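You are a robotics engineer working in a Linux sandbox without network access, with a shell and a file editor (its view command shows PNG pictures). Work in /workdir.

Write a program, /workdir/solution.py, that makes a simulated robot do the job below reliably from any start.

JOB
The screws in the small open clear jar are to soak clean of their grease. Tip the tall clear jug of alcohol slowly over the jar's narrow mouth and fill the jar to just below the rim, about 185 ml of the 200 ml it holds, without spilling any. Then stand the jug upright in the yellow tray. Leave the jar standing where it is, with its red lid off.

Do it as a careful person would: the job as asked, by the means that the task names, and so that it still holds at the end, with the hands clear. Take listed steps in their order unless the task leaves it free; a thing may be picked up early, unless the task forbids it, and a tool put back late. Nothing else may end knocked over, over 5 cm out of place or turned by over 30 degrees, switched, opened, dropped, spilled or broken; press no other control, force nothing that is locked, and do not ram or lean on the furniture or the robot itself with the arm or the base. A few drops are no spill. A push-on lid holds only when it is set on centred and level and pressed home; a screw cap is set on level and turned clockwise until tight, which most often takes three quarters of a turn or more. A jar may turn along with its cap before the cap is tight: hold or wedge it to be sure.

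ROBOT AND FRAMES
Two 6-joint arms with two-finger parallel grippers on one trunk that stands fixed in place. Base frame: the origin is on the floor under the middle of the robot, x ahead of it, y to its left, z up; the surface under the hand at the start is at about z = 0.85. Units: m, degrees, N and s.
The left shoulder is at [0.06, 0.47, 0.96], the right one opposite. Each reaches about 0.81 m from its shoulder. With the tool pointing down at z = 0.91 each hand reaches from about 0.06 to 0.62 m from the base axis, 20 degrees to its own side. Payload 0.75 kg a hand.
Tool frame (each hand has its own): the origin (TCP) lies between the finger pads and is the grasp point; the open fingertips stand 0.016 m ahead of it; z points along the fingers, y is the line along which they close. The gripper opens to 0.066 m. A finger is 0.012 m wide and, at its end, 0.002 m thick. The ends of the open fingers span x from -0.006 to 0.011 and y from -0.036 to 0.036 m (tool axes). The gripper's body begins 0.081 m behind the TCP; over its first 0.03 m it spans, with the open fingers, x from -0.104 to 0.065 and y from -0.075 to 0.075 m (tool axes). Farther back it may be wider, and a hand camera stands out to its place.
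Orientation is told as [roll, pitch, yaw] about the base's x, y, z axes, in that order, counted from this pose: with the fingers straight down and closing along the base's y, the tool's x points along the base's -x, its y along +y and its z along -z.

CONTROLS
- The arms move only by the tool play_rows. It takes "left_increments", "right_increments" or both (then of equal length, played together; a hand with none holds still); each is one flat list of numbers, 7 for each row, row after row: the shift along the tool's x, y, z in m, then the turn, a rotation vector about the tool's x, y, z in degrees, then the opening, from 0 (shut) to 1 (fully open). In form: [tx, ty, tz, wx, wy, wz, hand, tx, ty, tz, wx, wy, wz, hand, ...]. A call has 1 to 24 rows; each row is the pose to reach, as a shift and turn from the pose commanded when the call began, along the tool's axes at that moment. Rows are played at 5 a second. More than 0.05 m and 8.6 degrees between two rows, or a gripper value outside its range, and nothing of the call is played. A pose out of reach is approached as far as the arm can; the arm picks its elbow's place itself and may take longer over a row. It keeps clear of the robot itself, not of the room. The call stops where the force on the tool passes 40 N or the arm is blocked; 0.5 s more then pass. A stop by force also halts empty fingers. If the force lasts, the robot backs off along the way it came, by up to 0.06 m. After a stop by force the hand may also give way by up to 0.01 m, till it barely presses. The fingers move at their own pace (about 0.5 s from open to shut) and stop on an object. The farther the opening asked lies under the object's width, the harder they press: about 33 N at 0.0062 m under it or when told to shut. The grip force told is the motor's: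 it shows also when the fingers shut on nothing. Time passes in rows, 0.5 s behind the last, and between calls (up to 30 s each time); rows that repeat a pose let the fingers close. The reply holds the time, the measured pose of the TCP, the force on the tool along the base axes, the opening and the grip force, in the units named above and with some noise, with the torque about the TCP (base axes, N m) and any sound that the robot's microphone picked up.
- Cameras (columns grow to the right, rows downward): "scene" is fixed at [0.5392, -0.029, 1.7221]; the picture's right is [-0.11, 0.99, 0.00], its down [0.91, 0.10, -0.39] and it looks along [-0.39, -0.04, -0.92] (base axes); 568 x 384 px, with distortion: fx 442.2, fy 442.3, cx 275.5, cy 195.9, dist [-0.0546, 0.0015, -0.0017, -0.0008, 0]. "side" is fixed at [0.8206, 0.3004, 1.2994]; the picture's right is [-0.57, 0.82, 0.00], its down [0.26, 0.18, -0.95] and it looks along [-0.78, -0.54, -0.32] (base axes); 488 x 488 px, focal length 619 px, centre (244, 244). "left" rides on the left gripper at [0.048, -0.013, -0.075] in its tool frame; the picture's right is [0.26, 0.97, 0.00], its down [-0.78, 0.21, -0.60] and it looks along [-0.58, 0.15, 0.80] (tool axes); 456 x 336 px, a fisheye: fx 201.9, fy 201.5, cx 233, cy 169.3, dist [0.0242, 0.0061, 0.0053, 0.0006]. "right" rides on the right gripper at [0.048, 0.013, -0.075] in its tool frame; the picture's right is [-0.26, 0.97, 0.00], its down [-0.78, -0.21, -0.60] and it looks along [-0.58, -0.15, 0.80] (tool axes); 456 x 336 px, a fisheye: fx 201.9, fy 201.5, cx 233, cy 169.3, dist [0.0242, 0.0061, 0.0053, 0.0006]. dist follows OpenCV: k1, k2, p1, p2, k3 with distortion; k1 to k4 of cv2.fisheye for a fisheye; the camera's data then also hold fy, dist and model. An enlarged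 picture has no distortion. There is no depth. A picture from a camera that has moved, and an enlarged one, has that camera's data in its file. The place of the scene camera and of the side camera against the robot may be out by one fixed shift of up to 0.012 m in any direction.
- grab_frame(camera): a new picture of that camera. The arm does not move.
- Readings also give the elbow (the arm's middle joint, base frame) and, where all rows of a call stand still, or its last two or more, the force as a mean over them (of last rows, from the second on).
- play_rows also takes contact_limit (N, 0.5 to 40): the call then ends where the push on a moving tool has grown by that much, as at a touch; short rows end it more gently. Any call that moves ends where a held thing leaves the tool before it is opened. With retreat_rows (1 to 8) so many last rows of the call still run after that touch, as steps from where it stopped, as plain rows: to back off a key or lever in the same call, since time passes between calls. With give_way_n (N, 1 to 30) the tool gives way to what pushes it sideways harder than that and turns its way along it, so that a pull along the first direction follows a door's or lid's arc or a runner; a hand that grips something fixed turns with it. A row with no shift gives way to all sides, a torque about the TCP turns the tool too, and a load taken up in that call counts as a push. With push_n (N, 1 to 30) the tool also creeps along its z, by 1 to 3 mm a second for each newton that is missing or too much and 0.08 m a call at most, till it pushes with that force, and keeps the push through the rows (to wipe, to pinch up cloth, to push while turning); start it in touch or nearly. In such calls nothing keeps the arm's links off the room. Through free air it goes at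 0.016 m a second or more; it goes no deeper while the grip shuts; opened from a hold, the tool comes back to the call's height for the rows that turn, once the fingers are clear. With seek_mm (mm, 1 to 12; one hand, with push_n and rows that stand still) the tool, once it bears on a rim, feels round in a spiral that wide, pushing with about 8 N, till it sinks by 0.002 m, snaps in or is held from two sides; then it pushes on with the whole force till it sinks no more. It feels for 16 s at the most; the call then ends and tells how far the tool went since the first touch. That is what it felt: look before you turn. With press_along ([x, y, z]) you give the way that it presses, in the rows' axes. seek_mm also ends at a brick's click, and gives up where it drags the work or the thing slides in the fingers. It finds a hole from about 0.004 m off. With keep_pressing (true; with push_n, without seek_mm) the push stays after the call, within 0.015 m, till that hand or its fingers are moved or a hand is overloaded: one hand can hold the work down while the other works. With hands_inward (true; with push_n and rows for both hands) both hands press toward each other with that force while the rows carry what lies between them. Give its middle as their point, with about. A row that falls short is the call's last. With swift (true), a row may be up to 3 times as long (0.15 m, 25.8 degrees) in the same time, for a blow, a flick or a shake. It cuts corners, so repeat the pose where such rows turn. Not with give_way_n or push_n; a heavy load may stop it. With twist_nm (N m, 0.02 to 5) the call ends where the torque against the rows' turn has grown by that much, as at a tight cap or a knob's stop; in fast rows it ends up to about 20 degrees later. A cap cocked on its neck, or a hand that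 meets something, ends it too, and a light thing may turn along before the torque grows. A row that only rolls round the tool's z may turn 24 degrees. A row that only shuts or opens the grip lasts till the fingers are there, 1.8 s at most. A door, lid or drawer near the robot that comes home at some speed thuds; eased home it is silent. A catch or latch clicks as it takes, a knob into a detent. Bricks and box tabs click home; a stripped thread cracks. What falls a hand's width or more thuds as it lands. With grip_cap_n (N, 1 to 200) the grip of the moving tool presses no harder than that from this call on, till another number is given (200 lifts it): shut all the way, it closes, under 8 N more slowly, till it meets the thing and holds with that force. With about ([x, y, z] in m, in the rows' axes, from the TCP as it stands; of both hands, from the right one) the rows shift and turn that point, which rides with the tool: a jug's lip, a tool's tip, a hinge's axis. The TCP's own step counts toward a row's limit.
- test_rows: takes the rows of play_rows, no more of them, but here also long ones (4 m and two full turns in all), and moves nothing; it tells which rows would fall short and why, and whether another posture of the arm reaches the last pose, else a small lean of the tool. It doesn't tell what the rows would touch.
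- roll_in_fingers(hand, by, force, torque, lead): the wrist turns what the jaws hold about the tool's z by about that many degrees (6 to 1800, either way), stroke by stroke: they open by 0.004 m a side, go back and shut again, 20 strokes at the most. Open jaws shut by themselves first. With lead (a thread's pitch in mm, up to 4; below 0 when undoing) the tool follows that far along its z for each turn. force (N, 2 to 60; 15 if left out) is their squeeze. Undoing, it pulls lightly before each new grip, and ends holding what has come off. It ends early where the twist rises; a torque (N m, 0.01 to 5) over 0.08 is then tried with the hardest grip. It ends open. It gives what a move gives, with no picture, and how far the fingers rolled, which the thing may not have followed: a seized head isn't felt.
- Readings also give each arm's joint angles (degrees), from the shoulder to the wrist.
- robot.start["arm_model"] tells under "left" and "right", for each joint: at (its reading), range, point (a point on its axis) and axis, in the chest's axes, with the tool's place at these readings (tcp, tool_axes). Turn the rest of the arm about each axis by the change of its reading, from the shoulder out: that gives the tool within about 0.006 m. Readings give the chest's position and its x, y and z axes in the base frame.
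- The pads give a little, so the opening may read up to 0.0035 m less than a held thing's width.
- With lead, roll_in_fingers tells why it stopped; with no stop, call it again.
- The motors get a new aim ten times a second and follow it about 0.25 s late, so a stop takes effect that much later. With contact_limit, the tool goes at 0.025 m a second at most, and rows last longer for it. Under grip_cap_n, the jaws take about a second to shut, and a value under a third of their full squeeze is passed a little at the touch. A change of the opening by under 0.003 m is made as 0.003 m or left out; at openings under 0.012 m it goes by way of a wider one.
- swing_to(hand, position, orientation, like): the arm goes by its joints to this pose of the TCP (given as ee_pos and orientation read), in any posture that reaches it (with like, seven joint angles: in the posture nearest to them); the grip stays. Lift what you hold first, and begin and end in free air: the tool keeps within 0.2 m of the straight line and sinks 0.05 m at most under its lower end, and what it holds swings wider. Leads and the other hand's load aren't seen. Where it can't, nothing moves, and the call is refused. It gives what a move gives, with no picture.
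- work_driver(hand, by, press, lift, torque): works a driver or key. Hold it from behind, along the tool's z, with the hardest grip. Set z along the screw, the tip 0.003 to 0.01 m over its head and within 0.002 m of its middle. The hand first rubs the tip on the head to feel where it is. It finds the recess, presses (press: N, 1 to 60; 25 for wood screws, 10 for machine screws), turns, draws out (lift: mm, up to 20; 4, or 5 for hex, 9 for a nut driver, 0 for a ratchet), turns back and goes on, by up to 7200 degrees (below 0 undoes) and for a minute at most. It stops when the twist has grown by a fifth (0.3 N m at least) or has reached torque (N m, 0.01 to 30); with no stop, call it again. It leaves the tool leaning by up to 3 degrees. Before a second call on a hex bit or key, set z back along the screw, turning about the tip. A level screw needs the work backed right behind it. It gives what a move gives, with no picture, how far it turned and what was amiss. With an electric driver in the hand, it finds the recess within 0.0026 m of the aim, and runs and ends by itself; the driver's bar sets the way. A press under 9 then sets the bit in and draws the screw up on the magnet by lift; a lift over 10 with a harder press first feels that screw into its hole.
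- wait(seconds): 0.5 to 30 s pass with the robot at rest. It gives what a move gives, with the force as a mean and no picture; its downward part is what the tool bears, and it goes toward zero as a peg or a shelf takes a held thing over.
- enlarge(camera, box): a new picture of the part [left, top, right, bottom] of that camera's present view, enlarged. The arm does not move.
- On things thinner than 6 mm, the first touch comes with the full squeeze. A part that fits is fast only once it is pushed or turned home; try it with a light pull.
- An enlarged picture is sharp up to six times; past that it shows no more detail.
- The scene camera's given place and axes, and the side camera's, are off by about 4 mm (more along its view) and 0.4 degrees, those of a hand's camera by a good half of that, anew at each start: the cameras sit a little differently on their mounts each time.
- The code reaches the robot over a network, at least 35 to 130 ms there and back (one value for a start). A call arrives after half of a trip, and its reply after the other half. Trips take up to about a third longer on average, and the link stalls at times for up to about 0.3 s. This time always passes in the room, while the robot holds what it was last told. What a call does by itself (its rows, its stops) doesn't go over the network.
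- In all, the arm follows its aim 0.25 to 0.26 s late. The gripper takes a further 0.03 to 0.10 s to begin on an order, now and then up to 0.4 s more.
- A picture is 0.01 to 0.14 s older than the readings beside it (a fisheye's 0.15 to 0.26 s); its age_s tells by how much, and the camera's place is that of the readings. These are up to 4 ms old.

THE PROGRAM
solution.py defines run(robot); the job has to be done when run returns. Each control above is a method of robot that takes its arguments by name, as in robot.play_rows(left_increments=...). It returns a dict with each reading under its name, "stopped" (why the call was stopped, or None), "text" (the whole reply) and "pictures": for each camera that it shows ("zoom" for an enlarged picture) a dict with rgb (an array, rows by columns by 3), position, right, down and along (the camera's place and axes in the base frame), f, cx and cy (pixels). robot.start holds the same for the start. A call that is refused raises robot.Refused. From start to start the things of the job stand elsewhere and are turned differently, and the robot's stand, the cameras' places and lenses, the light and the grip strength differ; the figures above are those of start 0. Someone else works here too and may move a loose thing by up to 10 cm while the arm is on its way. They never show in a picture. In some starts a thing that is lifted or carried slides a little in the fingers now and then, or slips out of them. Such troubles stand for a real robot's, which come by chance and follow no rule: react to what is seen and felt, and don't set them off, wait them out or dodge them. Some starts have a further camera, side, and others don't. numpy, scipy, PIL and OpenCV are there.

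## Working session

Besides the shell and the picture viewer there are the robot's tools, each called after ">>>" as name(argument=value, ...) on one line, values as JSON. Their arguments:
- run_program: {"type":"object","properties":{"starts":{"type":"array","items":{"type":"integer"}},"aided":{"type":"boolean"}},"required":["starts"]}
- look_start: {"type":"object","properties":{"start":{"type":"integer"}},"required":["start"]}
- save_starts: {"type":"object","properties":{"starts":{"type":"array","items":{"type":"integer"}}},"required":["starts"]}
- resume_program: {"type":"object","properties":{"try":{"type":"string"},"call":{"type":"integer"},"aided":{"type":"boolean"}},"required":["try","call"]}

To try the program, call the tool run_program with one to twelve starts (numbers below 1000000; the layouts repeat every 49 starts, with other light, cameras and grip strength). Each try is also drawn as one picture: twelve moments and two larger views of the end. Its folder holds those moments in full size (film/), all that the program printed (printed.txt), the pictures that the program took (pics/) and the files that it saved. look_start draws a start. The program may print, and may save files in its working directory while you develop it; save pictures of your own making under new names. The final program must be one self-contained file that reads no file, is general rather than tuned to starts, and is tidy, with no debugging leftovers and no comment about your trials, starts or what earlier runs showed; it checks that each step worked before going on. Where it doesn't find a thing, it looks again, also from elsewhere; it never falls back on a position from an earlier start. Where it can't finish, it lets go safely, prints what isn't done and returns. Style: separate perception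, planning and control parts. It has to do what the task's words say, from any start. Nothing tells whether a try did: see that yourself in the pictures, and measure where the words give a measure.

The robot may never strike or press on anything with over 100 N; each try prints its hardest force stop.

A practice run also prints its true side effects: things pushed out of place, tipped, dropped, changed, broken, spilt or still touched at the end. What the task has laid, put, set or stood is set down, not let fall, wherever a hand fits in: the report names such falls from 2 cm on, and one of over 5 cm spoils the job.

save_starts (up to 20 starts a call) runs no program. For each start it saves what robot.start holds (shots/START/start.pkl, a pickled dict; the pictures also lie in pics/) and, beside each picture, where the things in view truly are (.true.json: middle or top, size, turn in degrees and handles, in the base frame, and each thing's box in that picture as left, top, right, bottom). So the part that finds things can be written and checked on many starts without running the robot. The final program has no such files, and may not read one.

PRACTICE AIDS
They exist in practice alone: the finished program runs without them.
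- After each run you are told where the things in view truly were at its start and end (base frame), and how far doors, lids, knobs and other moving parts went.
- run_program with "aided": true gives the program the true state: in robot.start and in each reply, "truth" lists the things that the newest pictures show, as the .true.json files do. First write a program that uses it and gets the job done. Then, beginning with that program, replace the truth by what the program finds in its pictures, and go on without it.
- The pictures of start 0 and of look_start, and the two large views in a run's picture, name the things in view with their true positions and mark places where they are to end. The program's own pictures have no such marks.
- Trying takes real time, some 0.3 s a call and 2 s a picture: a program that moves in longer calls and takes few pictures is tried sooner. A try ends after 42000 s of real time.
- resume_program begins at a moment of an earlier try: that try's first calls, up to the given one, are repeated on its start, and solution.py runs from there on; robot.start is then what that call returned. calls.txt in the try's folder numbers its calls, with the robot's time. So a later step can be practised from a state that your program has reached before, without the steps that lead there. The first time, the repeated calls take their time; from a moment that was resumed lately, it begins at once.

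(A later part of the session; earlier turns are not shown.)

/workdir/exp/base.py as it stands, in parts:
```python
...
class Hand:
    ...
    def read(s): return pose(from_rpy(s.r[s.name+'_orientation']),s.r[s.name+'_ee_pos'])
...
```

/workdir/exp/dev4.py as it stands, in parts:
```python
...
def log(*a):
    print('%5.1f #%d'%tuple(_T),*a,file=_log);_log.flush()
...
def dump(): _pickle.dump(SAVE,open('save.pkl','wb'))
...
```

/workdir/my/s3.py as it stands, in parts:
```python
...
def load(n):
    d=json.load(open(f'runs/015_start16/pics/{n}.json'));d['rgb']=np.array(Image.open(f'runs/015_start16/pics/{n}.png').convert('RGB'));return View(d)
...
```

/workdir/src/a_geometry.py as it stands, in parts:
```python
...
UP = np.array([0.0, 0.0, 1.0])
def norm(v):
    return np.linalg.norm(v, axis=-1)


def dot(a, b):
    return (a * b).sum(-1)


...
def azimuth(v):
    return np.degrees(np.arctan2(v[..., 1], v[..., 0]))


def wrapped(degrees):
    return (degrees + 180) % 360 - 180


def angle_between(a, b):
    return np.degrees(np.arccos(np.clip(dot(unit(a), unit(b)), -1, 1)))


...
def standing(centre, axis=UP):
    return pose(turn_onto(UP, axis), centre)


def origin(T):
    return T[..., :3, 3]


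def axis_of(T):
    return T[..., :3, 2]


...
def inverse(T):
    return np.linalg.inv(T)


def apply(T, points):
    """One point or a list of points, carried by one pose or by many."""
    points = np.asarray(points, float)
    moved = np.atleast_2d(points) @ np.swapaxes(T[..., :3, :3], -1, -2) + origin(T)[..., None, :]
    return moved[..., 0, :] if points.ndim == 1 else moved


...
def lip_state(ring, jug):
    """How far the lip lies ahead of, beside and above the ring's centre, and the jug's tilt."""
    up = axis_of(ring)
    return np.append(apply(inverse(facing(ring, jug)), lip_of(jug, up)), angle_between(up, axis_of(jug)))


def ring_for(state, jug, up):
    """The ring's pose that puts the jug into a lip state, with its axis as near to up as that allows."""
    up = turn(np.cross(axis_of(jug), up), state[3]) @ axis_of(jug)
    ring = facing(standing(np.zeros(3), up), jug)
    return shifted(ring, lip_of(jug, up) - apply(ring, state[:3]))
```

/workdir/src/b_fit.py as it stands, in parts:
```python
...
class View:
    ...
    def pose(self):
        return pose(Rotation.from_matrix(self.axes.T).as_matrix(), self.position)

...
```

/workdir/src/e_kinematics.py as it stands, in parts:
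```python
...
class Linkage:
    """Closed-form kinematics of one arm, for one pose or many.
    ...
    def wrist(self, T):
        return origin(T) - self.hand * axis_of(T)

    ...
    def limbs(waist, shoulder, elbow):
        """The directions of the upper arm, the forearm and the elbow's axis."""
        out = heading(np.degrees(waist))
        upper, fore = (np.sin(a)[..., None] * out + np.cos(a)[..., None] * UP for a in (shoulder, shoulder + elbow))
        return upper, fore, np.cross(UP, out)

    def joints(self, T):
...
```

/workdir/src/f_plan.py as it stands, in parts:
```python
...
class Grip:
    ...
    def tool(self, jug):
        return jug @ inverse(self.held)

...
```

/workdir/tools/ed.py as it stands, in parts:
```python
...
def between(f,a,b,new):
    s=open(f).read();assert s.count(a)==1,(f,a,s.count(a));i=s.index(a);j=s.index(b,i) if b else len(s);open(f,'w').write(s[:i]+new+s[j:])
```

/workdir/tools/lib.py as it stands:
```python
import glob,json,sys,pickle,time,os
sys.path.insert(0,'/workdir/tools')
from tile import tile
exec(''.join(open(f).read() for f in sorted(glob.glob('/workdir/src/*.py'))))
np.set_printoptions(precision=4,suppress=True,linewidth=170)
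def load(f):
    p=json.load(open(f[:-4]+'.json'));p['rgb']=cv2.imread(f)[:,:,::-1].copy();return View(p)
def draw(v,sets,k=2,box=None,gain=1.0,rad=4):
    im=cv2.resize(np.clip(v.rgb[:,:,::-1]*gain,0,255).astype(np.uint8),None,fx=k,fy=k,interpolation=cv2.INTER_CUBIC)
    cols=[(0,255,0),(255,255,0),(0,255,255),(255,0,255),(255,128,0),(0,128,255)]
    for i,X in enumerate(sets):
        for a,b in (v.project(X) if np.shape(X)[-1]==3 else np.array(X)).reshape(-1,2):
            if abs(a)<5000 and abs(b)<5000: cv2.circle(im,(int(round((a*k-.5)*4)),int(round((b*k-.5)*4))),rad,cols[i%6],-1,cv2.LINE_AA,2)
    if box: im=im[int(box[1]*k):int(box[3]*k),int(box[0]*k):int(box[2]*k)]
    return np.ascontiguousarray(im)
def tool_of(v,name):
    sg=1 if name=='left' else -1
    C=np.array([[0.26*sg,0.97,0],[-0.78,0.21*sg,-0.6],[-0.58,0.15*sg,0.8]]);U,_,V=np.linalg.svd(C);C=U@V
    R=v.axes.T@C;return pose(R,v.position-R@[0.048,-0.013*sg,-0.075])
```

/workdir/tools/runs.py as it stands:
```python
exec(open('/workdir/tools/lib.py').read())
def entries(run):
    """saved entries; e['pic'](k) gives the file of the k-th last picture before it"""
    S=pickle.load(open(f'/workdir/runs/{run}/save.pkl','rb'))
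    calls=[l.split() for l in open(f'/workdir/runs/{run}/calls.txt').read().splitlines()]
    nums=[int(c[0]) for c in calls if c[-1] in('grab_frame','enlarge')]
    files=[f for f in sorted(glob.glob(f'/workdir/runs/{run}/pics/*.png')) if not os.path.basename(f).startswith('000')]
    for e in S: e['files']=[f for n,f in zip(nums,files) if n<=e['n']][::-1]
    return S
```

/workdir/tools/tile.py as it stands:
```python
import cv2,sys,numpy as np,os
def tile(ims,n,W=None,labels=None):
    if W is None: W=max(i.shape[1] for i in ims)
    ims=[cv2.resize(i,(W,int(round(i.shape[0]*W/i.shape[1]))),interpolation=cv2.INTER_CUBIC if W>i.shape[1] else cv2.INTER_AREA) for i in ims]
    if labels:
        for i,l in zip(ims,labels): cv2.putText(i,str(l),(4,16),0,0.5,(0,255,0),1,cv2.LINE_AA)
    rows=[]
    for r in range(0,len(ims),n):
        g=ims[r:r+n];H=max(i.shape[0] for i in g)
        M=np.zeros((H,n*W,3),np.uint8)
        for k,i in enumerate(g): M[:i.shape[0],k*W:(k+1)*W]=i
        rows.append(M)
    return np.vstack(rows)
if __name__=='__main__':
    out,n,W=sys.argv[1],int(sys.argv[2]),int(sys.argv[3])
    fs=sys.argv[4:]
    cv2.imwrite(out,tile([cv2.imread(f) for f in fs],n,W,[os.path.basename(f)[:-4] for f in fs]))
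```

```bash
cd /workdir; cat > my/s1.py <<'E'
exec(open('tools/runs.py').read())
import glob,pickle,re
# slides: changes of depth between consecutive tracks
for d in sorted(glob.glob('runs/01[2-9]_start*')):
    try: L=open(d+'/log.txt').read().split('\n')
    except: continue
    prev=None;out=[];t0=None;lean=None
    for l in L:
        if 'plan_leg' in l:
            prev=None;m=re.search(r'lean (\d+)',l);lean=m and m.group(1)
        m=re.search(r'^\s*([\d.]+) #(\d+) track .* depth ([-\d.]+) q ([\d.]+) gap ([\d.]+) tilt ([\d.]+)',l)
        if m:
            dep=float(m.group(3));t=float(m.group(1))
            if prev is None: t0=t
            elif abs(dep-prev)>4: out.append(f'[lean {lean} t+{t-t0:.0f} {prev}->{dep} tilt {m.group(6)}]')
            prev=dep
        if 'left the tool' in l: out.append(f'[lean {lean} t+{float(l.split()[0])-t0:.0f} OUT from {prev}]')
    if out: print(d,*out)
E
python my/s1.py
```

```text
runs/012_start2 [lean 0 t+8 32.7->15.1 tilt 4.7]
runs/012_start38 [lean 30 t+3 26.0->20.8 tilt 11.6]
runs/012_start4 [lean 0 t+2 32.9->15.7 tilt 0.7] [lean 0 t+8 33.1->-6.8 tilt 6.7] [lean 0 t+56 32.6->25.7 tilt 26.8] [lean 0 t+71 25.6->18.8 tilt 48.7]
runs/012_start7 [lean 0 t+2 24.0->9.3 tilt 0.8]
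runs/015_start1 [lean 20 t+2 27.2->16.5 tilt 3.7]
runs/015_start28 [lean 30 t+6 OUT from 20.3] [lean 0 t+54 27.6->23.3 tilt 62.7] [lean 0 t+120 17.4->11.2 tilt 35.0]
runs/015_start5 [lean 0 t+8 34.6->28.1 tilt 13.2] [lean 0 t+13 28.1->23.6 tilt 29.4] [lean 0 t+25 23.6->18.5 tilt 46.9]
runs/016_start10 [lean 20 t+8 OUT from 29.6]
runs/016_start13 [lean 0 t+9 32.0->10.6 tilt 14.7] [lean 0 t+46 35.6->31.4 tilt 31.1] [lean 0 t+58 31.4->24.4 tilt 0.8]
runs/016_start17 [lean 0 t+2 20.3->7.8 tilt 0.7] [lean 0 t+2 32.7->19.9 tilt 1.8] [lean 0 t+56 21.3->16.7 tilt 26.1] [lean 0 t+159 14.1->7.9 tilt 0.5]
runs/016_start22 [lean 0 t+2 28.5->15.6 tilt 2.1] [lean 0 t+82 14.5->9.2 tilt 22.6] [lean 0 t+62 31.7->26.7 tilt 27.9] [lean 0 t+83 27.0->22.3 tilt 58.9] [lean 0 t+89 22.3->16.5 tilt 65.8]
runs/016_start23 [lean 0 t+3 25.0->20.2 tilt 3.4] [lean 0 t+8 20.2->-2.6 tilt 7.2] [lean 0 t+2 27.4->13.9 tilt 1.9] [lean 0 t+55 14.0->6.6 tilt 12.7]
runs/016_start26 [lean 0 t+52 23.1->18.1 tilt 10.4]
runs/016_start34 [lean 20 t+3 28.4->18.7 tilt 12.0] [lean 20 t+5 18.7->13.1 tilt 2.0] [lean 20 t+9 13.2->-3.4 tilt 6.1] [lean 10 t+20 30.4->23.8 tilt 25.4] [lean 10 t+56 20.0->14.5 tilt 26.7] [lean 10 t+80 14.2->7.1 tilt 27.9] [lean 10 t+99 26.6->19.9 tilt 11.7] [lean 0 t+32 31.6->24.2 tilt 46.5] [lean 0 t+64 24.8->13.7 tilt 27.7] [lean 0 t+26 21.2->16.9 tilt 42.1] [lean 0 t+37 18.6->13.9 tilt 26.7] [lean 0 t+65 14.8->10.5 tilt 27.6] [lean 0 t+81 11.5->7.1 tilt 2.5]
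runs/017_start17 [lean 30 t+6 OUT from 22.0] [lean 30 t+9 OUT from 21.8] [lean 10 t+3 32.7->13.2 tilt 0.8] [lean 10 t+2 30.4->11.5 tilt 2.0]
runs/017_start22 [lean 0 t+2 29.2->16.6 tilt 2.6] [lean 0 t+9 16.5->-8.5 tilt 14.8] [lean 0 t+46 21.3->14.7 tilt 28.6]
runs/017_start26 [lean 0 t+19 25.4->20.0 tilt 37.9] [lean 0 t+40 19.5->13.1 tilt 28.0] [lean 0 t+51 13.1->2.3 tilt 13.8]
runs/017_start36 [lean 20 t+0 -22.5->-31.6 tilt 13.3] [lean 20 t+4 -31.6->-37.2 tilt 11.1]
runs/018_start24 [lean 20 t+56 28.1->23.5 tilt 5.8]
runs/018_start34 [lean 20 t+9 25.2->-3.2 tilt 3.3] [lean 0 t+31 32.0->26.1 tilt 42.8]
runs/019_start17 [lean 0 t+66 27.1->22.5 tilt 12.0]
runs/019_start26 [lean 0 t+7 28.0->22.3 tilt 20.7] [lean 0 t+10 22.3->17.8 tilt 27.6] [lean 0 t+37 17.8->10.9 tilt 60.9]
runs/019_start28 [lean 20 t+2 29.1->13.6 tilt 5.8] [lean 30 t+8 OUT from 24.5]
runs/019_start34 [lean 0 t+65 28.1->20.5 tilt 17.5]
```

```bash
cd /workdir; ls runs/019_start6/pics | tail -20; python - <<'E'
import json,glob
f=sorted(glob.glob('shots/0/pics/*true.json'))[0]
d=json.load(open(f));print(json.dumps(d)[:1500])
E
grep -E "measure|take_places|plan_portion|jar_content" runs/019_start6/log.txt | cut -c1-260; cat my/wet6.py; cat my/wet2.py
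```

```text
073_zoom.json
073_zoom.png
077_scene.json
077_scene.png
080_right.json
080_right.png
081_scene.json
081_scene.png
083_right.json
083_right.png
097_scene.json
097_scene.png
098_zoom.json
098_zoom.png
099_zoom.json
099_zoom.png
100_zoom.json
100_zoom.png
101_zoom.json
101_zoom.png
{"time_s": 0.0, "things": [{"name": "alcohol jug", "centre": [0.435, -0.108, 0.91], "size": [0.084, 0.082, 0.12], "yaw": 132.0, "tilt": 0, "foot_top_z": [0.85, 0.97], "box": [100, 111, 136, 127]}, {"name": "screw jar", "centre": [0.347, 0.03, 0.891], "size": [0.066, 0.066, 0.083], "yaw": -93.0, "tilt": 0, "foot_top_z": [0.85, 0.933], "box": [171, 79, 214, 129]}, {"name": "kitting tray floor", "top": [0.275, -0.119, 0.853], "size": [0.176, 0.116], "yaw": -90.0}, {"name": "kitting tray", "centre": [0.275, -0.119, 0.865], "size": [0.2, 0.14, 0.03], "yaw": -90.0, "tilt": 0, "foot_top_z": [0.85, 0.88], "box": [44, -17, 186, 113]}, {"name": "lid", "centre": [0.35, 0.25, 0.857], "size": [0.056, 0.056, 0.015], "yaw": -90.0, "tilt": 0, "foot_top_z": [0.85, 0.865], "box": [292, 108, 321, 138]}, {"name": "test cube", "centre": [0.55, 0.1, 0.865], "size": [0.03, 0.03, 0.03], "yaw": -80.0, "tilt": 0, "foot_top_z": [0.85, 0.88], "box": [207, 182, 221, 200]}, {"name": "power bank", "centre": [0.55, -0.27, 0.86], "size": [0.062, 0.11, 0.02], "yaw": 10.0, "tilt": 0, "foot_top_z": [0.85, 0.87]}, {"name": "test cube", "centre": [0.58, 0.03, 0.865], "size": [0.03, 0.03, 0.03], "yaw": -105.0, "tilt": 0, "foot_top_z": [0.85, 0.88], "box": [175, 186, 192, 206]}, {"name": "power bank", "centre": [0.56, -0.12, 0.86], "size": [0.062, 0.11, 0.02], "yaw": -10.0, "tilt": 0, "foot_top_z": [0.85, 0.87]}, {"name": "battery drawer", "centre": [0.39, -0.321, 0.743], "handles": [[0.21, -0.385, 0.765]], "moves"
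 37.8 #34 take_places yaw -100.0 skew 0 brim 52.0 seen [17.8 -2.2 -7.9] [ 0.0234 -0.0038  0.9997] eye -97 0.28 (0.55s)
 40.4 #39 measure 1 exp [ -1.7   1.3  50.5  42.0] obs [ -0.5 -11.3  44.4  41.4] q0.65 -> [  1.0   0.1  40.7  42.2] gap 10.0 hand -3.0 above 1.8 42.5 q0.53 true 42 (0.65s)
 42.9 #43 measure 1 exp [ -2.2   1.1  35.9  44.1] obs [ -4.1 -11.1  39.3  43.4] q0.63 -> [ -2.5   0.4  35.6  44.1] gap 10.3 hand -3.0 above 2.0 44.4 q0.54 true 44 (0.43s)
 44.9 #47 measure 1 exp [ -2.6   1.1  25.6  45.4] obs [ -5.5  -8.1  29.1  44.5] q0.76 -> [ -4.0   0.1  26.4  45.3] gap 5.5 hand -3.5 above 1.4 45.6 q0.55 true 45 (0.41s)
 44.9 #47 plan_portion V 294 brim 52.0 start 45.3 peak 68.4 rows 24 amount 115 (0.00s)
 50.9 #52 jar_content expected 107 seen 110 level -26.5 clear 0.34 (0.07s)
 50.9 #55 measure 1 exp [ -1.5   0.6  18.1  56.8] obs [ -4.3 -15.8  19.6  56.3] q0.67 -> [ -2.5  -3.4  15.6  57.1] gap 2.1 hand -8.0 above -2.7 57.6 q0.52 true 57 (1.19s)
 50.9 #55 plan_portion V 186 brim 62.7 start 57.1 peak 75.5 rows 19 amount 75 (0.00s)
 57.5 #60 jar_content expected 184 seen 188 level 8.0 clear 0.44 (0.06s)
src=open('/workdir/my/wet3.py').read().split("if __name__")[0]
exec(src)
rows=[]
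for run in sys.argv[1:]:
    r=wetmap(run)
    if r is None: continue
    w,ok,g,E,log=r
    rad=np.hypot(g[...,0],g[...,1]);near=rad<0.10
    L=(w&near&(g[...,0]<0)).sum()/ (ok&near&(g[...,0]<0)).sum();R=(w&near&(g[...,0]>0)).sum()/(ok&near&(g[...,0]>0)).sum()
    ms=[]
    for i,e in enumerate(E):
        if e['kind']=='portion': ms.append([x for x in E[:i] if x['kind']=='measure'][-1])
    ms=ms[:2]
    f=lambda m:[m['state'][1]*1e3,m['obs'][1]*1e3,np.nan if m.get('hand') is None else m['hand']*1e3,m['above'][0]*1e3]
    a,b=map(f,ms)
    # roll of the jug's lip away from planned direction
    rows.append((np.log((L+.003)/(R+.003)),run,L*100,R*100,a,b,ms[0]['above'][2],re.findall(r'eye (\S+)',log)[-1],re.findall(r'plan_leg (.)\w+ lean (\d+) pours True',log)[-1],re.findall(r'skew (\S+)',log)[-1]))
for x in sorted(rows): print('%5.2f %-12s L%4.1f R%4.1f'%x[:4],'| st side hand above',np.round(x[4],1),np.round(x[5],1),'q%.2f'%x[6],*x[7:])
exec(open('/workdir/tools/runs.py').read())
import re
ims=[];labs=[]
for run in sys.argv[3:]:
    S=[e for e in entries(run) if e['kind']=='wet']
    if len(S)<4: continue
    log=open(f'runs/{run}/log.txt').read()
    jar=S[0]['jar'];y=re.findall(r'take_places yaw (\S+)',log)
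    if not y: continue
    yaw=float(y[-1])
    s=np.arange(-0.15,0.15,0.0005);n=len(s)
    g=mesh(s,s,[0.0]);P=jar*[1,1,0]+0.85*UP+g[:,1:2]*heading(yaw)-g[:,0:1]*heading(yaw+90)
    def get(es):
        out=np.zeros((n,n))
        for e in es:
            v=load(e['files'][0]);uv=v.project(P).reshape(n,n,2)
            out=np.where(v.inside(uv,2),np.log(sample(cv2.GaussianBlur(v.rgb,(0,0),1.0),uv)+10).mean(-1),out)
        return out
    A,B=get(S[:2]),get(S[-2:])
    d=B-A;d-=np.median(d[A>0]);d[(A==0)|(B==0)]=0
    st=re.findall(r'style (.*)',log)
    ims.append(cv2.cvtColor(np.clip(128+d*900,0,255).astype(np.uint8),cv2.COLOR_GRAY2BGR));labs.append(run+' '+(st[0] if st else ''))
cv2.imwrite('my/a.png',tile(ims,int(sys.argv[1]),int(sys.argv[2]),labs))
```

```bash
cd /workdir; cat tools/lib.py | head -30; cat > my/b1.py <<'E'
exec(open('/workdir/tools/runs.py').read())
import re
st0=pickle.load(open('shots/0/start.pkl','rb'))
LK={n:Linkage(st0,n) for n in('left','right')}
def jac(links,q,pt_tool):
    T=links.tool(q);p=apply(T,pt_tool)
    return np.array([(apply(links.tool(q+1e-4*np.eye(6)[j]),pt_tool)-p)/1e-4 for j in range(6)]).T
D=[]
for d in sorted(glob.glob('runs/01[789]_start*')):
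    run=d.split('/')[1]
    try: E=pickle.load(open(d+'/save.pkl','rb'))
    except: continue
    back={n:np.zeros(6) for n in LK};lastq={};prev=None;between=[]
    B=np.radians(0.4)
    hist={n:[] for n in LK}
    for e in E:
        if e['kind']=='play':
            n=e['name']
            # approximate path of the read joints
            c=e['c'];off=np.linspace(e['c0']-e['q0'],c[-1]-e['q'],len(c)+1)
            hist[n].append((e['q0'],c,e['q'],e['c0']));between.append(e)
        if e['kind']=='portion': between.append(e)
        if e['kind']=='measure' and 'above' in e:
            jug=e['jug'];tool=jug@inverse(e['held'])
            name=min(LK,key=lambda n:norm(origin(LK[n].tool(hist[n][-1][2]))-origin(tool)))
            obs=e['obs'];up=axis_of(e['myring'])
            # state with the lateral offset from above
            s=e['state'].copy()
            w=None
            if abs(obs[1]-s[1])>1e-4: w=(obs-s)[:3]/(obs[1]-s[1])
            else: w=np.array([0,1.,0])
            s[:3]+=w*(e['above'][0]-s[1])
            ring=ring_for(s,jug,up)
            cur=dict(run=run,name=name,ring=ring,jug=jug,tool=tool,q=LK[name].joints(tool),nh=len(hist[name]),e=e,s=s,hist=hist[name])
            if prev is not None and prev['e']['yaw']==e['yaw'] and e['t']-prev['e']['t']<12 and min(e['above'][2],prev['e']['above'][2])>0.42:
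                D.append((prev,cur,any(x['kind']=='portion' for x in between)))
            prev=cur;between=[]
pickle.dump(D,open('my/drift.pkl','wb'))
print(len(D))
for a,b,por in D:
    if not por: continue
    d=apply(inverse(a['ring']),origin(b['ring']))*-1e3
    hand=(b['e']['hand']-b['e']['exp'][1])-(a['e']['hand']-a['e']['state'][1]) if a['e'].get('hand') is not None and b['e'].get('hand') is not None else np.nan
    side=(b['e']['obs'][1]-b['e']['exp'][1])-(a['e']['obs'][1]-a['e']['state'][1])
    print('%-12s %-5s yaw %4d'%(a['run'],a['name'],a['e']['yaw']),'drift',np.round(d,1),'hand %.1f side %.1f'%(hand*1e3,side*1e3),'read lat %.1f'%((b['e']['exp'][1]-a['e']['state'][1])*1e3),'dq',np.round(np.degrees(b['q']-a['q']),1))
E
python my/b1.py
```

```text
import glob,json,sys,pickle,time,os
sys.path.insert(0,'/workdir/tools')
from tile import tile
exec(''.join(open(f).read() for f in sorted(glob.glob('/workdir/src/*.py'))))
np.set_printoptions(precision=4,suppress=True,linewidth=170)
def load(f):
    p=json.load(open(f[:-4]+'.json'));p['rgb']=cv2.imread(f)[:,:,::-1].copy();return View(p)
def draw(v,sets,k=2,box=None,gain=1.0,rad=4):
    im=cv2.resize(np.clip(v.rgb[:,:,::-1]*gain,0,255).astype(np.uint8),None,fx=k,fy=k,interpolation=cv2.INTER_CUBIC)
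    cols=[(0,255,0),(255,255,0),(0,255,255),(255,0,255),(255,128,0),(0,128,255)]
    for i,X in enumerate(sets):
        for a,b in (v.project(X) if np.shape(X)[-1]==3 else np.array(X)).reshape(-1,2):
            if abs(a)<5000 and abs(b)<5000: cv2.circle(im,(int(round((a*k-.5)*4)),int(round((b*k-.5)*4))),rad,cols[i%6],-1,cv2.LINE_AA,2)
    if box: im=im[int(box[1]*k):int(box[3]*k),int(box[0]*k):int(box[2]*k)]
    return np.ascontiguousarray(im)
def tool_of(v,name):
    sg=1 if name=='left' else -1
    C=np.array([[0.26*sg,0.97,0],[-0.78,0.21*sg,-0.6],[-0.58,0.15*sg,0.8]]);U,_,V=np.linalg.svd(C);C=U@V
    R=v.axes.T@C;return pose(R,v.position-R@[0.048,-0.013*sg,-0.075])
81
017_start17  left  yaw   80 drift [-0.5 -2.4  5.3] hand -4.4 side -11.0 read lat -0.1 dq [  4.2  -1.3   6.4 -19.7   1.   17.6]
017_start26  right yaw -100 drift [ 1.9  1.3 -1.8] hand -1.5 side -8.7 read lat 1.0 dq [ -3.5  -5.2  12.1  20.   -8.6 -19. ]
017_start28  left  yaw  100 drift [-4.5  3.7  0.4] hand 4.2 side 4.6 read lat -1.2 dq [  3.4  -1.7   8.3 -19.8  -0.9  18.5]
017_start29  right yaw  -80 drift [ 0.7 -0.8 -1.4] hand -0.4 side 0.0 read lat -1.1 dq [ -2.2  -3.3  10.3  26.8  -6.5 -23. ]
017_start3   left  yaw   90 drift [-0.4  0.4  3.7] hand -1.6 side -2.0 read lat 1.6 dq [  3.3  -4.1  10.1 -19.4  -4.8  17.7]
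017_start33  right yaw  -50 drift [ 2.   1.6 -0.1] hand -0.2 side 0.1 read lat 1.7 dq [-3.2  0.2  4.5 13.8  0.3 -8.5]
017_start34  left  yaw -160 drift [-5.1 -0.4  2.3] hand nan side -4.4 read lat -1.1 dq [ -4.3   0.3   4.4  14.6   3.7 -12.6]
017_start35  left  yaw  100 drift [-0.6  1.7 -1.3] hand 0.6 side 4.9 read lat 1.4 dq [  2.9  -3.6  10.  -22.   -5.   21.8]
017_start35  left  yaw  100 drift [-0.6  0.2  0.1] hand 0.2 side 0.0 read lat -2.7 dq [ 1.2 -0.6  2.7 -7.8 -0.6  7.3]
017_start6   right yaw -100 drift [-2.9 -4.1 -1.3] hand -3.8 side -0.6 read lat -0.2 dq [ -3.2  -4.   10.2  20.   -4.5 -18.9]
018_start28  left  yaw  100 drift [-5.4  4.2 -1.6] hand 3.9 side 5.0 read lat -0.9 dq [  3.6  -2.6   9.  -19.6  -2.3  18.1]
018_start29  right yaw  -80 drift [ 0.9  0.3 -1.9] hand -0.2 side -0.2 read lat -3.3 dq [ -2.2  -3.7  12.2  22.   -7.4 -19.8]
018_start3   left  yaw   90 drift [0.4 1.  2.9] hand -2.2 side 1.9 read lat 1.2 dq [  3.5  -3.6  10.  -20.   -4.5  18.4]
018_start33  right yaw -180 drift [ 1.1  1.2 -3.3] hand nan side 0.4 read lat 1.5 dq [  2.9  -2.3   8.9 -16.   -2.3  13.6]
018_start34  left  yaw -160 drift [-4.8  0.3  1.6] hand nan side -0.2 read lat -1.2 dq [ -4.4   0.4   5.2  14.7   2.5 -12.9]
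018_start35  left  yaw  100 drift [ 0.5  1.6 -0.2] hand 1.3 side 6.3 read lat 0.2 dq [  3.   -3.9   9.9 -24.7  -5.3  24.1]
018_start36  left  yaw  100 drift [-2.4  1.3 -1. ] hand nan side -5.7 read lat -0.4 dq [  3.9  -1.1   7.6 -21.2   1.5  20.5]
018_start37  left  yaw  100 drift [ 3.  -2.6 -0.7] hand -2.6 side 1.8 read lat 3.1 dq [  2.4  -5.1  13.  -22.7  -8.3  21.9]
018_start6   right yaw -100 drift [-4.8 -5.2 -1.8] hand -4.2 side 2.5 read lat 1.7 dq [ -3.4  -3.    9.7  21.1  -3.7 -19.6]
019_start24  left  yaw   50 drift [ 1.6  0.9 -0.7] hand 1.6 side 0.5 read lat -0.6 dq [  3.5   1.4   2.6 -13.5   2.8   6.4]
019_start26  right yaw -100 drift [ 1.   0.5 -1.5] hand -1.1 side -8.1 read lat 0.1 dq [ -3.4  -5.1  12.8  21.1  -8.8 -20.6]
019_start29  right yaw  -80 drift [ 0.9 -0.1 -2.1] hand -1.3 side 0.3 read lat 0.3 dq [ -3.1  -3.3  13.   36.9  -7.  -32.3]
019_start3   left  yaw   90 drift [-0.7  0.3  4.6] hand -1.5 side -3.0 read lat 0.0 dq [  3.6  -3.9  10.9 -21.7  -5.3  19.7]
019_start34  left  yaw -160 drift [-4.4  0.6  2.2] hand nan side -3.6 read lat -0.5 dq [ -4.4   0.2   4.8  14.7   2.9 -13.2]
019_start35  left  yaw  100 drift [-1.3 -0.2 -0.4] hand 1.1 side 0.4 read lat 0.9 dq [  2.6  -3.    9.5 -25.3  -4.4  24.3]
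019_start36  left  yaw  100 drift [ 1.8  1.3 -0.6] hand 1.8 side 5.0 read lat 0.2 dq [  3.6  -0.6   7.8 -21.6   1.8  20.8]
019_start37  left  yaw   90 drift [ 1.7 -1.8  2.1] hand -0.3 side -5.9 read lat 1.8 dq [  2.9  -3.5  10.5 -20.1  -5.1  18.8]
019_start38  left  yaw  110 drift [-1.5  6.3 -1.8] hand 4.1 side 4.3 read lat -0.1 dq [  3.3  -4.   12.5 -26.1  -7.5  24.7]
019_start6   right yaw -100 drift [-1.3 -4.6 -2.3] hand -5.0 side -8.2 read lat 0.5 dq [ -3.   -3.4  10.8  21.   -5.1 -20. ]
```

```bash
cd /workdir; cat > my/b2.py <<'E'
exec(open('/workdir/tools/runs.py').read())
import re
st0=pickle.load(open('shots/0/start.pkl','rb'))
LK={n:Linkage(st0,n) for n in('left','right')}
OUT=[]
for d in sorted(glob.glob('runs/01[789]_start*')):
    run=d.split('/')[1]
    try: E=pickle.load(open(d+'/save.pkl','rb'))
    except: continue
    log=open(d+'/log.txt').read()
    surveys=[(int(m.group(1)),np.array(m.group(2).split(),float)/1e3) for m in re.finditer(r'#(\d+) survey jug \[([^\]]*)\]',log)]
    last={};picks=[];legs=[];cur=None;lastfit=None;lastplay=None;fits=[]
    for e in E:
        if e['kind']=='play': last[e['name']]=e['q'];lastplay=e
        if e['kind']=='wet': picks=[];cur=None
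        if e['kind']=='fit_jug':
            fits.append(e);lastfit=e
        if e['kind']=='surface':
            picks.append(dict(q=lastplay['q'],name=lastplay['name'],jug=e['jug'],place=[p for n,p in surveys if n<=e['n']][-1]))
        if e['kind']=='portion' and cur: cur['portions'].append(dict(e,at=len(cur['ms'])))
        if e['kind']=='measure' and 'above' in e and picks:
            if cur is None or cur['yaw']!=e['yaw']:
                cur=dict(run=run,yaw=e['yaw'],picks=picks,name=picks[0]['name'],ms=[],portions=[],jar=e['jar']);OUT.append(cur)
            e=dict(e);tool=e['jug']@inverse(e['held']);e['q']=LK[cur['name']].joints(tool)
            # the last two jug fits are the side and the above one
            e['side_fit'],e['above_fit']=fits[-2]['fit'],fits[-1]['fit'];e['qside']=fits[-2]['q']
            cur['ms'].append(e)
pickle.dump(OUT,open('my/pours.pkl','wb'))
for c in OUT:
    print(c['run'],c['name'],c['yaw'],len(c['ms']),len(c['portions']),'up',np.round(np.degrees(axis_of(c['picks'][-1]['jug'])[:2]),1),
      'az err',[round(float(wrapped(azimuth(axis_of(m['above_fit']))-azimuth(axis_of(m['jug'])))),1) for m in c['ms']],'tilt err',[round(m['above'][1]-angle_between(UP,axis_of(m['jug'])),1) for m in c['ms']],'q',[round(m['above'][2],2) for m in c['ms']][:1])
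E
python my/b2.py | sed 's/np.float64//g'
```

```text
017_start17 left -150.0 2 0 up [-6.3 -1. ] az err [-7.0, -7.2] tilt err [(-11.4), (-11.7)] q [(0.0)]
017_start17 left 80.0 4 2 up [-6.3 -1. ] az err [-5.9, -4.8, -4.9, -2.1] tilt err [(5.5), (5.4), (6.2), (7.0)] q [(0.47)]
017_start22 left 90.0 4 2 up [4.6 1.7] az err [5.0, 4.1, 4.0, 2.3] tilt err [(-4.2), (-4.4), (-4.3), (-4.8)] q [(0.32)]
017_start24 right -80.0 4 2 up [-1.1  3.2] az err [-0.6, -0.8, -1.7, -2.4] tilt err [(3.4), (3.3), (3.1), (2.6)] q [(0.31)]
017_start26 right -100.0 4 2 up [-1.  -0.8] az err [2.5, 2.4, 1.3, 2.7] tilt err [(-0.1), (-0.6), (-1.7), (-0.4)] q [(0.46)]
017_start28 left 100.0 4 2 up [-0.7  6.4] az err [-4.8, -5.6, -5.8, -7.2] tilt err [(-5.3), (-5.0), (-5.2), (-4.8)] q [(0.48)]
017_start29 right -80.0 4 2 up [0.8 0.8] az err [-0.6, -1.8, -0.9, -0.9] tilt err [(1.4), (0.4), (1.1), (0.6)] q [(0.47)]
017_start3 left 90.0 4 2 up [-4.3 -1.1] az err [-0.3, -3.9, -3.6, -0.8] tilt err [(4.6), (3.7), (3.4), (4.2)] q [(0.42)]
017_start33 right -50.0 4 2 up [0.7 4. ] az err [-4.1, -4.3, -4.7, -4.8] tilt err [(3.6), (3.4), (3.4), (1.9)] q [(0.54)]
017_start34 left -160.0 4 2 up [-4.8  1.3] az err [5.6, 5.5, 5.5, 4.5] tilt err [(-1.1), (-1.4), (-1.2), (0.1)] q [(0.5)]
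017_start35 left 100.0 5 3 up [-0.4  1.1] az err [-1.8, -0.0, -1.5, -1.0, -1.4] tilt err [(-0.9), (-1.4), (-0.7), (-0.2), (0.0)] q [(0.48)]
017_start6 right -100.0 4 2 up [ 2.4 -5. ] az err [-0.1, 0.3, 0.6, 2.7] tilt err [(-3.5), (-3.4), (-3.4), (-3.2)] q [(0.53)]
018_start24 right -80.0 4 2 up [-1.2  3.2] az err [0.1, -1.6, -1.1, -2.3] tilt err [(3.5), (3.1), (3.0), (2.7)] q [(0.3)]
018_start28 left 100.0 4 2 up [-0.7  6.2] az err [-4.0, -5.1, -5.0, -6.2] tilt err [(-5.1), (-5.3), (-5.6), (-4.3)] q [(0.48)]
018_start29 right -80.0 4 2 up [0.8 0.7] az err [-0.9, -1.0, -0.9, -0.5] tilt err [(0.9), (1.1), (1.1), (0.7)] q [(0.4)]
018_start3 left 90.0 4 2 up [-3.8 -0.8] az err [-4.6, -3.5, -3.7, -0.3] tilt err [(3.2), (3.8), (2.4), (3.9)] q [(0.45)]
018_start33 right -180.0 4 2 up [0.6 4.2] az err [3.9, 3.4, 3.5, 1.8] tilt err [(-2.1), (-2.4), (-2.5), (-3.1)] q [(0.4)]
018_start34 left -160.0 4 2 up [-3.9  1.5] az err [5.5, 5.4, 5.5, 4.4] tilt err [(-1.2), (-1.3), (-1.0), (1.0)] q [(0.48)]
018_start35 left 100.0 4 2 up [-0.1  1.4] az err [0.0, -0.1, -0.3, -0.4] tilt err [(-0.4), (-0.8), (-0.9), (-1.0)] q [(0.48)]
018_start36 left 100.0 4 2 up [0.9 0.6] az err [0.4, 0.1, -0.1, -0.6] tilt err [(0.3), (0.4), (0.2), (0.4)] q [(0.57)]
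018_start37 left 100.0 4 2 up [-0.3 -2.6] az err [1.9, 2.5, 2.4, 2.6] tilt err [(2.4), (2.2), (2.3), (2.1)] q [(0.54)]
018_start38 left 100.0 4 2 up [0.6 4.5] az err [-1.6, -2.1, -1.5, -1.6] tilt err [(-5.2), (-4.7), (-4.2), (-1.7)] q [(0.39)]
018_start6 right -100.0 4 2 up [ 4.  -3.7] az err [0.2, 0.4, 0.8, 2.7] tilt err [(-3.4), (-3.4), (-3.5), (-3.1)] q [(0.55)]
019_start17 left -150.0 4 2 up [-10.7  -2.1] az err [4.0, 4.2, 4.2, 5.8] tilt err [(-5.9), (-5.9), (-5.6), (-5.1)] q [(0.33)]
019_start24 left 50.0 4 2 up [ 0.7 -1.1] az err [1.7, 1.9, 1.7, 1.3] tilt err [(-0.1), (0.1), (-0.0), (-0.3)] q [(0.54)]
019_start26 right -100.0 4 2 up [-1.  -0.8] az err [1.0, 2.5, 2.6, 2.7] tilt err [(-2.1), (-0.8), (-0.8), (-0.6)] q [(0.47)]
019_start29 right -80.0 4 2 up [0.8 0.9] az err [-1.5, -0.9, -1.0, -0.3] tilt err [(0.7), (1.0), (1.1), (0.5)] q [(0.48)]
019_start3 left 90.0 4 2 up [-4.3 -1.2] az err [-2.3, -3.9, -3.5, -0.5] tilt err [(3.9), (3.6), (2.8), (4.0)] q [(0.45)]
019_start34 left -160.0 4 2 up [-4.2  1.9] az err [5.7, 5.5, 5.5, 4.9] tilt err [(-1.4), (-1.4), (-1.2), (0.2)] q [(0.48)]
019_start35 left 100.0 4 2 up [-0.   1.4] az err [0.9, 0.5, 0.0, -0.7] tilt err [(-2.7), (-1.9), (-1.5), (-0.3)] q [(0.45)]
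019_start36 left 100.0 4 2 up [0.8 0.7] az err [0.6, 0.3, 0.2, -0.3] tilt err [(0.5), (0.5), (0.3), (0.8)] q [(0.57)]
019_start37 left 90.0 4 2 up [-0.2 -2.7] az err [2.8, 2.7, 3.1, 3.3] tilt err [(2.5), (2.4), (2.4), (1.9)] q [(0.45)]
019_start38 left 110.0 4 2 up [1.1 4.4] az err [-0.4, -0.5, -1.0, -1.7] tilt err [(-4.1), (-5.5), (-3.6), (-2.3)] q [(0.41)]
019_start6 right -100.0 4 2 up [ 2.4 -4.9] az err [0.3, 0.6, 0.9, 2.7] tilt err [(-3.4), (-3.4), (-3.5), (-2.9)] q [(0.53)]
```

```bash
cd /workdir; cat > my/b3.py <<'E'
exec(open('/workdir/tools/runs.py').read())
from scipy.optimize import least_squares
st0=pickle.load(open('shots/0/start.pkl','rb'))
LK={n:Linkage(st0,n) for n in('left','right')}
P=pickle.load(open('my/pours.pkl','rb'))
P=[c for c in P if len(c['portions'])>=2]
def axes_points(L,q):
    upper,fore,across=L.limbs(q[0],q[1],q[2]);T=L.tool(q);z=axis_of(T);w=L.wrist(T)
    hinge=np.cos(q[3])*across+np.sin(q[3])*np.cross(fore,across)
    return np.array([UP,across,across,fore,hinge,z]),np.array([L.shoulder,L.shoulder,L.shoulder+L.upper*upper,w,w,w]),T
def torques(L,q,held,mass):
    A,X,T=axes_points(L,q)
    hand=dot(np.cross(apply(T,[0,0,-0.11])-X,-UP),A)
    load=dot(np.cross(apply(T@held,-0.07*UP)-X,-UP),A)*mass if held is not None else np.zeros(6)
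    return hand,load
def prep(c):
    L=LK[c['name']]
    for m in c['ms']:
        s=m['state'].copy();obs=m['obs']
        w=(obs-s)[:3]/(obs[1]-s[1]) if abs(obs[1]-s[1])>1e-4 else np.array([0,1.,0])
        q=m['above'][2];m['good']=q>0.42
        if q>0.28: s[:3]+=w*(m['above'][0]-s[1])
        m['s']=s;m['tau']=torques(L,m['q'],m['held'],0.1+0.0008*m['volume'])
    for p in c['picks']:
        p['held']=inverse(L.tool(p['q']))@p['jug'];p['tau']=torques(L,p['q'],None,0)
for c in P: prep(c)
def true_tool(L,q,x,tau,K): return L.tool(q+np.radians(x[:6]+K[0]*tau[0]+K[1]*tau[1]))
def res_m(c,m,x,K):
    L=LK[c['name']]
    jug=true_tool(L,m['q'],x,m['tau'],K)@m['held']
    jug=jug@pose(cv2.Rodrigues(np.radians([x[11],x[12],0]))[0],np.zeros(3))
    ring=standing(c['jar']+np.append(x[6:8],0)*1e-3+x[8:11]*1e-3)
    s=lip_state(ring,jug)
    return np.array([*((m['s']-s)[:3]*1e3),m['above'][1]-s[3],wrapped(azimuth(axis_of(m['above_fit']))-azimuth(axis_of(jug)))])
def res_p(c,p,x,K):
    jug=true_tool(LK[c['name']],p['q'],x,p['tau'],K)@p['held']
    return np.array([*((origin(jug)-p['place'])*1e3-np.append(x[6:8],0)),*np.degrees(axis_of(jug)[:2])])
SIG=np.array([1.5,1.5,1.5,2.5,2.5,2.5,8,8,3,3,3,1,1])
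def resid(x,c,use,K,sig=None):
    r=[x/(SIG if sig is None else sig)]
    for p in c['picks'][-1:]: r.append(res_p(c,p,x,K)/[2.5,2.5,2.5,0.8,0.8])
    for i in use:
        m=c['ms'][i];g=1 if m['good'] else 2.5
        r.append(res_m(c,m,x,K)/[1,g,1,0.7*g,0.9*g])
    return np.concatenate(r)
def fit(c,use,K,sig=None): 
    return least_squares(resid,np.zeros(13),args=(c,use,K,sig),loss='linear')
K0=np.zeros((2,6))
def evaluate(K,sig=None,show=True):
    A=[];B=[]
    for c in P:
        n=c['portions'][0]['at']
        if n>=len(c['ms']): continue
        a,b=c['ms'][n-1],c['ms'][n]
        x=fit(c,range(n),K,sig).x
        pred=res_m(c,b,x,K)-res_m(c,a,x,K)
        x0=np.zeros(13)
        # present method: ring in the arm's frame with up
        base=(b['s']-b['exp'])[:3]*1e3-(a['s']-a['state'])[:3]*1e3
        if show:
            f=fit(c,range(len(c['ms'])),K,sig)
            print('%-12s'%c['run'],'G' if a['good'] and b['good'] else ' ','now',np.round(base,1),'model',np.round(pred[:3],1),'zero',np.round(f.x[:6],1),'shift',np.round(f.x[6:8]),'cost %.1f'%(2*f.cost))
        if a['good'] and b['good']: A.append(base);B.append(pred[:3])
    A,B=np.array(A),np.array(B);print('rms now',np.sqrt((A**2).mean(0)),'model',np.sqrt((B**2).mean(0)),'mean',B.mean(0))
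if __name__=='__main__': evaluate(K0)
E
python my/b3.py
```

```text
017_start17  G now [-0.  -2.4  5.3] model [ 0.8  1.6 -0.2] zero [ 1.9 -0.1 -0.7 -5.6  3.7 -0.4] shift [-6. -2.] cost 26.3
017_start22    now [ 3.9  2.7 -4.6] model [ 3.8  0.4 -1.9] zero [-1.2  0.   0.5  4.6 -2.6  0.5] shift [-1. 10.] cost 14.4
017_start24    now [ 4.   3.2 -1.1] model [ 0.6  0.7 -1.2] zero [-1.1  0.1  0.   2.4 -1.9  1.1] shift [-6. -1.] cost 4.7
017_start26  G now [ 2.2  1.3 -1.8] model [ 3.4  1.6 -2.3] zero [-0.2  0.8 -0.4  0.1  0.6 -0.8] shift [-5.  1.] cost 27.0
017_start28  G now [-4.3  3.7  0.4] model [ 0.4 -0.7  1.5] zero [-1.5  0.5  0.6  4.8  2.9 -1. ] shift [-7. -6.] cost 17.4
017_start29  G now [ 0.6 -0.8 -1.4] model [-0.4 -1.  -0.9] zero [-0.1  0.3 -0.4 -0.7 -0.9  1.4] shift [-6. -2.] cost 5.6
017_start3   G now [-0.2  0.4  3.7] model [-0.3  2.7  1.3] zero [ 1.3  0.3 -0.3 -4.   0.7  0.9] shift [-9.  3.] cost 23.8
017_start33  G now [ 1.5  1.6 -0. ] model [-0.9  0.6 -0.3] zero [-0.9 -0.1  0.4  2.7 -2.4  0.5] shift [ 2. 11.] cost 13.4
017_start34  G now [-4.6 -0.4  2.3] model [-2.1 -0.   1.2] zero [ 0.4  0.3  0.3 -1.2  3.6  1.4] shift [ -5. -11.] cost 12.0
017_start35  G now [-0.5  1.7 -1.3] model [ 0.6  0.8 -1.3] zero [ 0.  -0.2  0.7  0.6  0.5 -0.6] shift [5. 3.] cost 10.7
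017_start6   G now [-2.9 -4.1 -1.3] model [-1.9 -0.9  0.7] zero [ 1.9  0.6 -0.3 -4.6  1.  -0.3] shift [  9. -14.] cost 20.8
018_start24    now [ 3.4  1.5 -1. ] model [ 0.6 -0.7 -0.9] zero [-1.2  0.2 -0.2  2.3 -1.7  1.2] shift [-5. -1.] cost 5.1
018_start28  G now [-4.9  4.3 -1.6] model [-0.5 -0.1  0. ] zero [-1.3  0.5  0.6  5.1  3.  -0.8] shift [-7. -4.] cost 14.1
018_start29  G now [ 0.9  0.3 -1.9] model [ 1.3  1.9 -1.3] zero [-1.8 -0.8  2.8 -0.1  0.1  4.5] shift [-6. 26.] cost 552.6
018_start3   G now [0.7 1.  2.9] model [0.9 3.3 0.3] zero [ 1.5  0.5 -0.4 -3.7  1.1  1.3] shift [-7.  5.] cost 24.4
018_start33  G now [ 0.9  1.2 -3.2] model [-0.4 -0.2 -0.4] zero [-1.  -0.5  1.   2.8 -3.4 -0.7] shift [ 3. 13.] cost 15.4
018_start34  G now [-3.4  0.2  1.4] model [-0.7  0.5  0.3] zero [ 0.8 -0.1  0.6 -0.8  3.5  1.3] shift [-2. -7.] cost 10.9
018_start35  G now [ 0.4  1.6 -0.2] model [1.2 0.7 0. ] zero [-0.3  0.1  0.4  1.   0.3 -0.6] shift [3. 0.] cost 5.0
018_start36  G now [-2.2  1.3 -1. ] model [-2.9  0.8 -0.3] zero [-0.9 -0.   0.3  0.7 -0.4 -0.2] shift [4. 7.] cost 13.1
018_start37  G now [ 2.8 -2.7 -0.6] model [-0.  -0.2 -0.9] zero [ 0.9  0.8 -0.6 -1.9 -1.7 -0.5] shift [-6.  0.] cost 13.6
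018_start38    now [ 0.9  4.1 -4.9] model [ 4.   0.6 -3.2] zero [-0.4 -0.1  0.4  4.2  0.8 -0.2] shift [ 4. -4.] cost 37.8
018_start6   G now [-4.7 -5.1 -1.8] model [-4.6  3.3 -2.8] zero [-2.3 -6.2 13.5 -4.2  3.5 59. ] shift [-58.  66.] cost 3602.4
019_start17    now [-3.  -0.8 -1.9] model [2.8 2.2 0.5] zero [ 1.2 -0.3 -0.9 -7.4  4.4  1.5] shift [-14.  -6.] cost 40.3
019_start24  G now [ 1.5  0.9 -0.7] model [ 1.2  0.6 -0.1] zero [ 0.3  0.1  0.   0.  -1.3  0.2] shift [-3. -1.] cost 2.4
019_start26  G now [ 1.1  0.5 -1.5] model [ 3.1  1.  -2.1] zero [-0.1  1.1 -1.   0.1  1.2 -0.8] shift [-6.  2.] cost 28.0
019_start29  G now [ 0.7 -0.1 -2.1] model [-0.9 -0.3 -1.2] zero [-0.   0.5 -0.7 -0.7 -1.   1.6] shift [-6. -1.] cost 3.8
019_start3   G now [-0.5  0.3  4.6] model [-0.8  3.2  1.9] zero [ 1.4  0.6 -0.8 -3.9  1.1  0.8] shift [-8.  3.] cost 22.1
019_start34  G now [-3.9  0.5  2.2] model [-1.4  0.6  1. ] zero [ 0.6  0.2  0.4 -0.7  3.5  1.7] shift [-4. -9.] cost 7.9
019_start35  G now [-0.9 -0.2 -0.4] model [-0.  -1.3 -0. ] zero [-0.5  0.3  0.   0.9  0.7 -0.6] shift [ 3. -1.] cost 10.1
019_start36  G now [ 1.8  1.3 -0.6] model [ 1.6  0.7 -0.2] zero [-0.9  0.1  0.3  0.5 -0.5 -0.1] shift [4. 5.] cost 8.5
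019_start37  G now [ 1.4 -1.8  2.1] model [-1.4  0.1  2.1] zero [ 0.9  0.6 -0.5 -2.  -1.5 -0.3] shift [-8.  1.] cost 13.9
019_start38  G now [-1.3  6.3 -1.8] model [ 2.5  1.8 -0.1] zero [-0.5 -0.3  0.5  4.3  1.2 -0.3] shift [ 2. -2.] cost 19.4
019_start6   G now [-1.2 -4.6 -2.3] model [ 0.3 -0.8 -0.3] zero [ 2.1  0.3  0.2 -4.5  0.2 -0.3] shift [  8. -13.] cost 14.2
rms now [2.3596 2.4652 2.1923] model [1.707  1.4702 1.1826] mean [-0.0801  0.7258 -0.1571]
```

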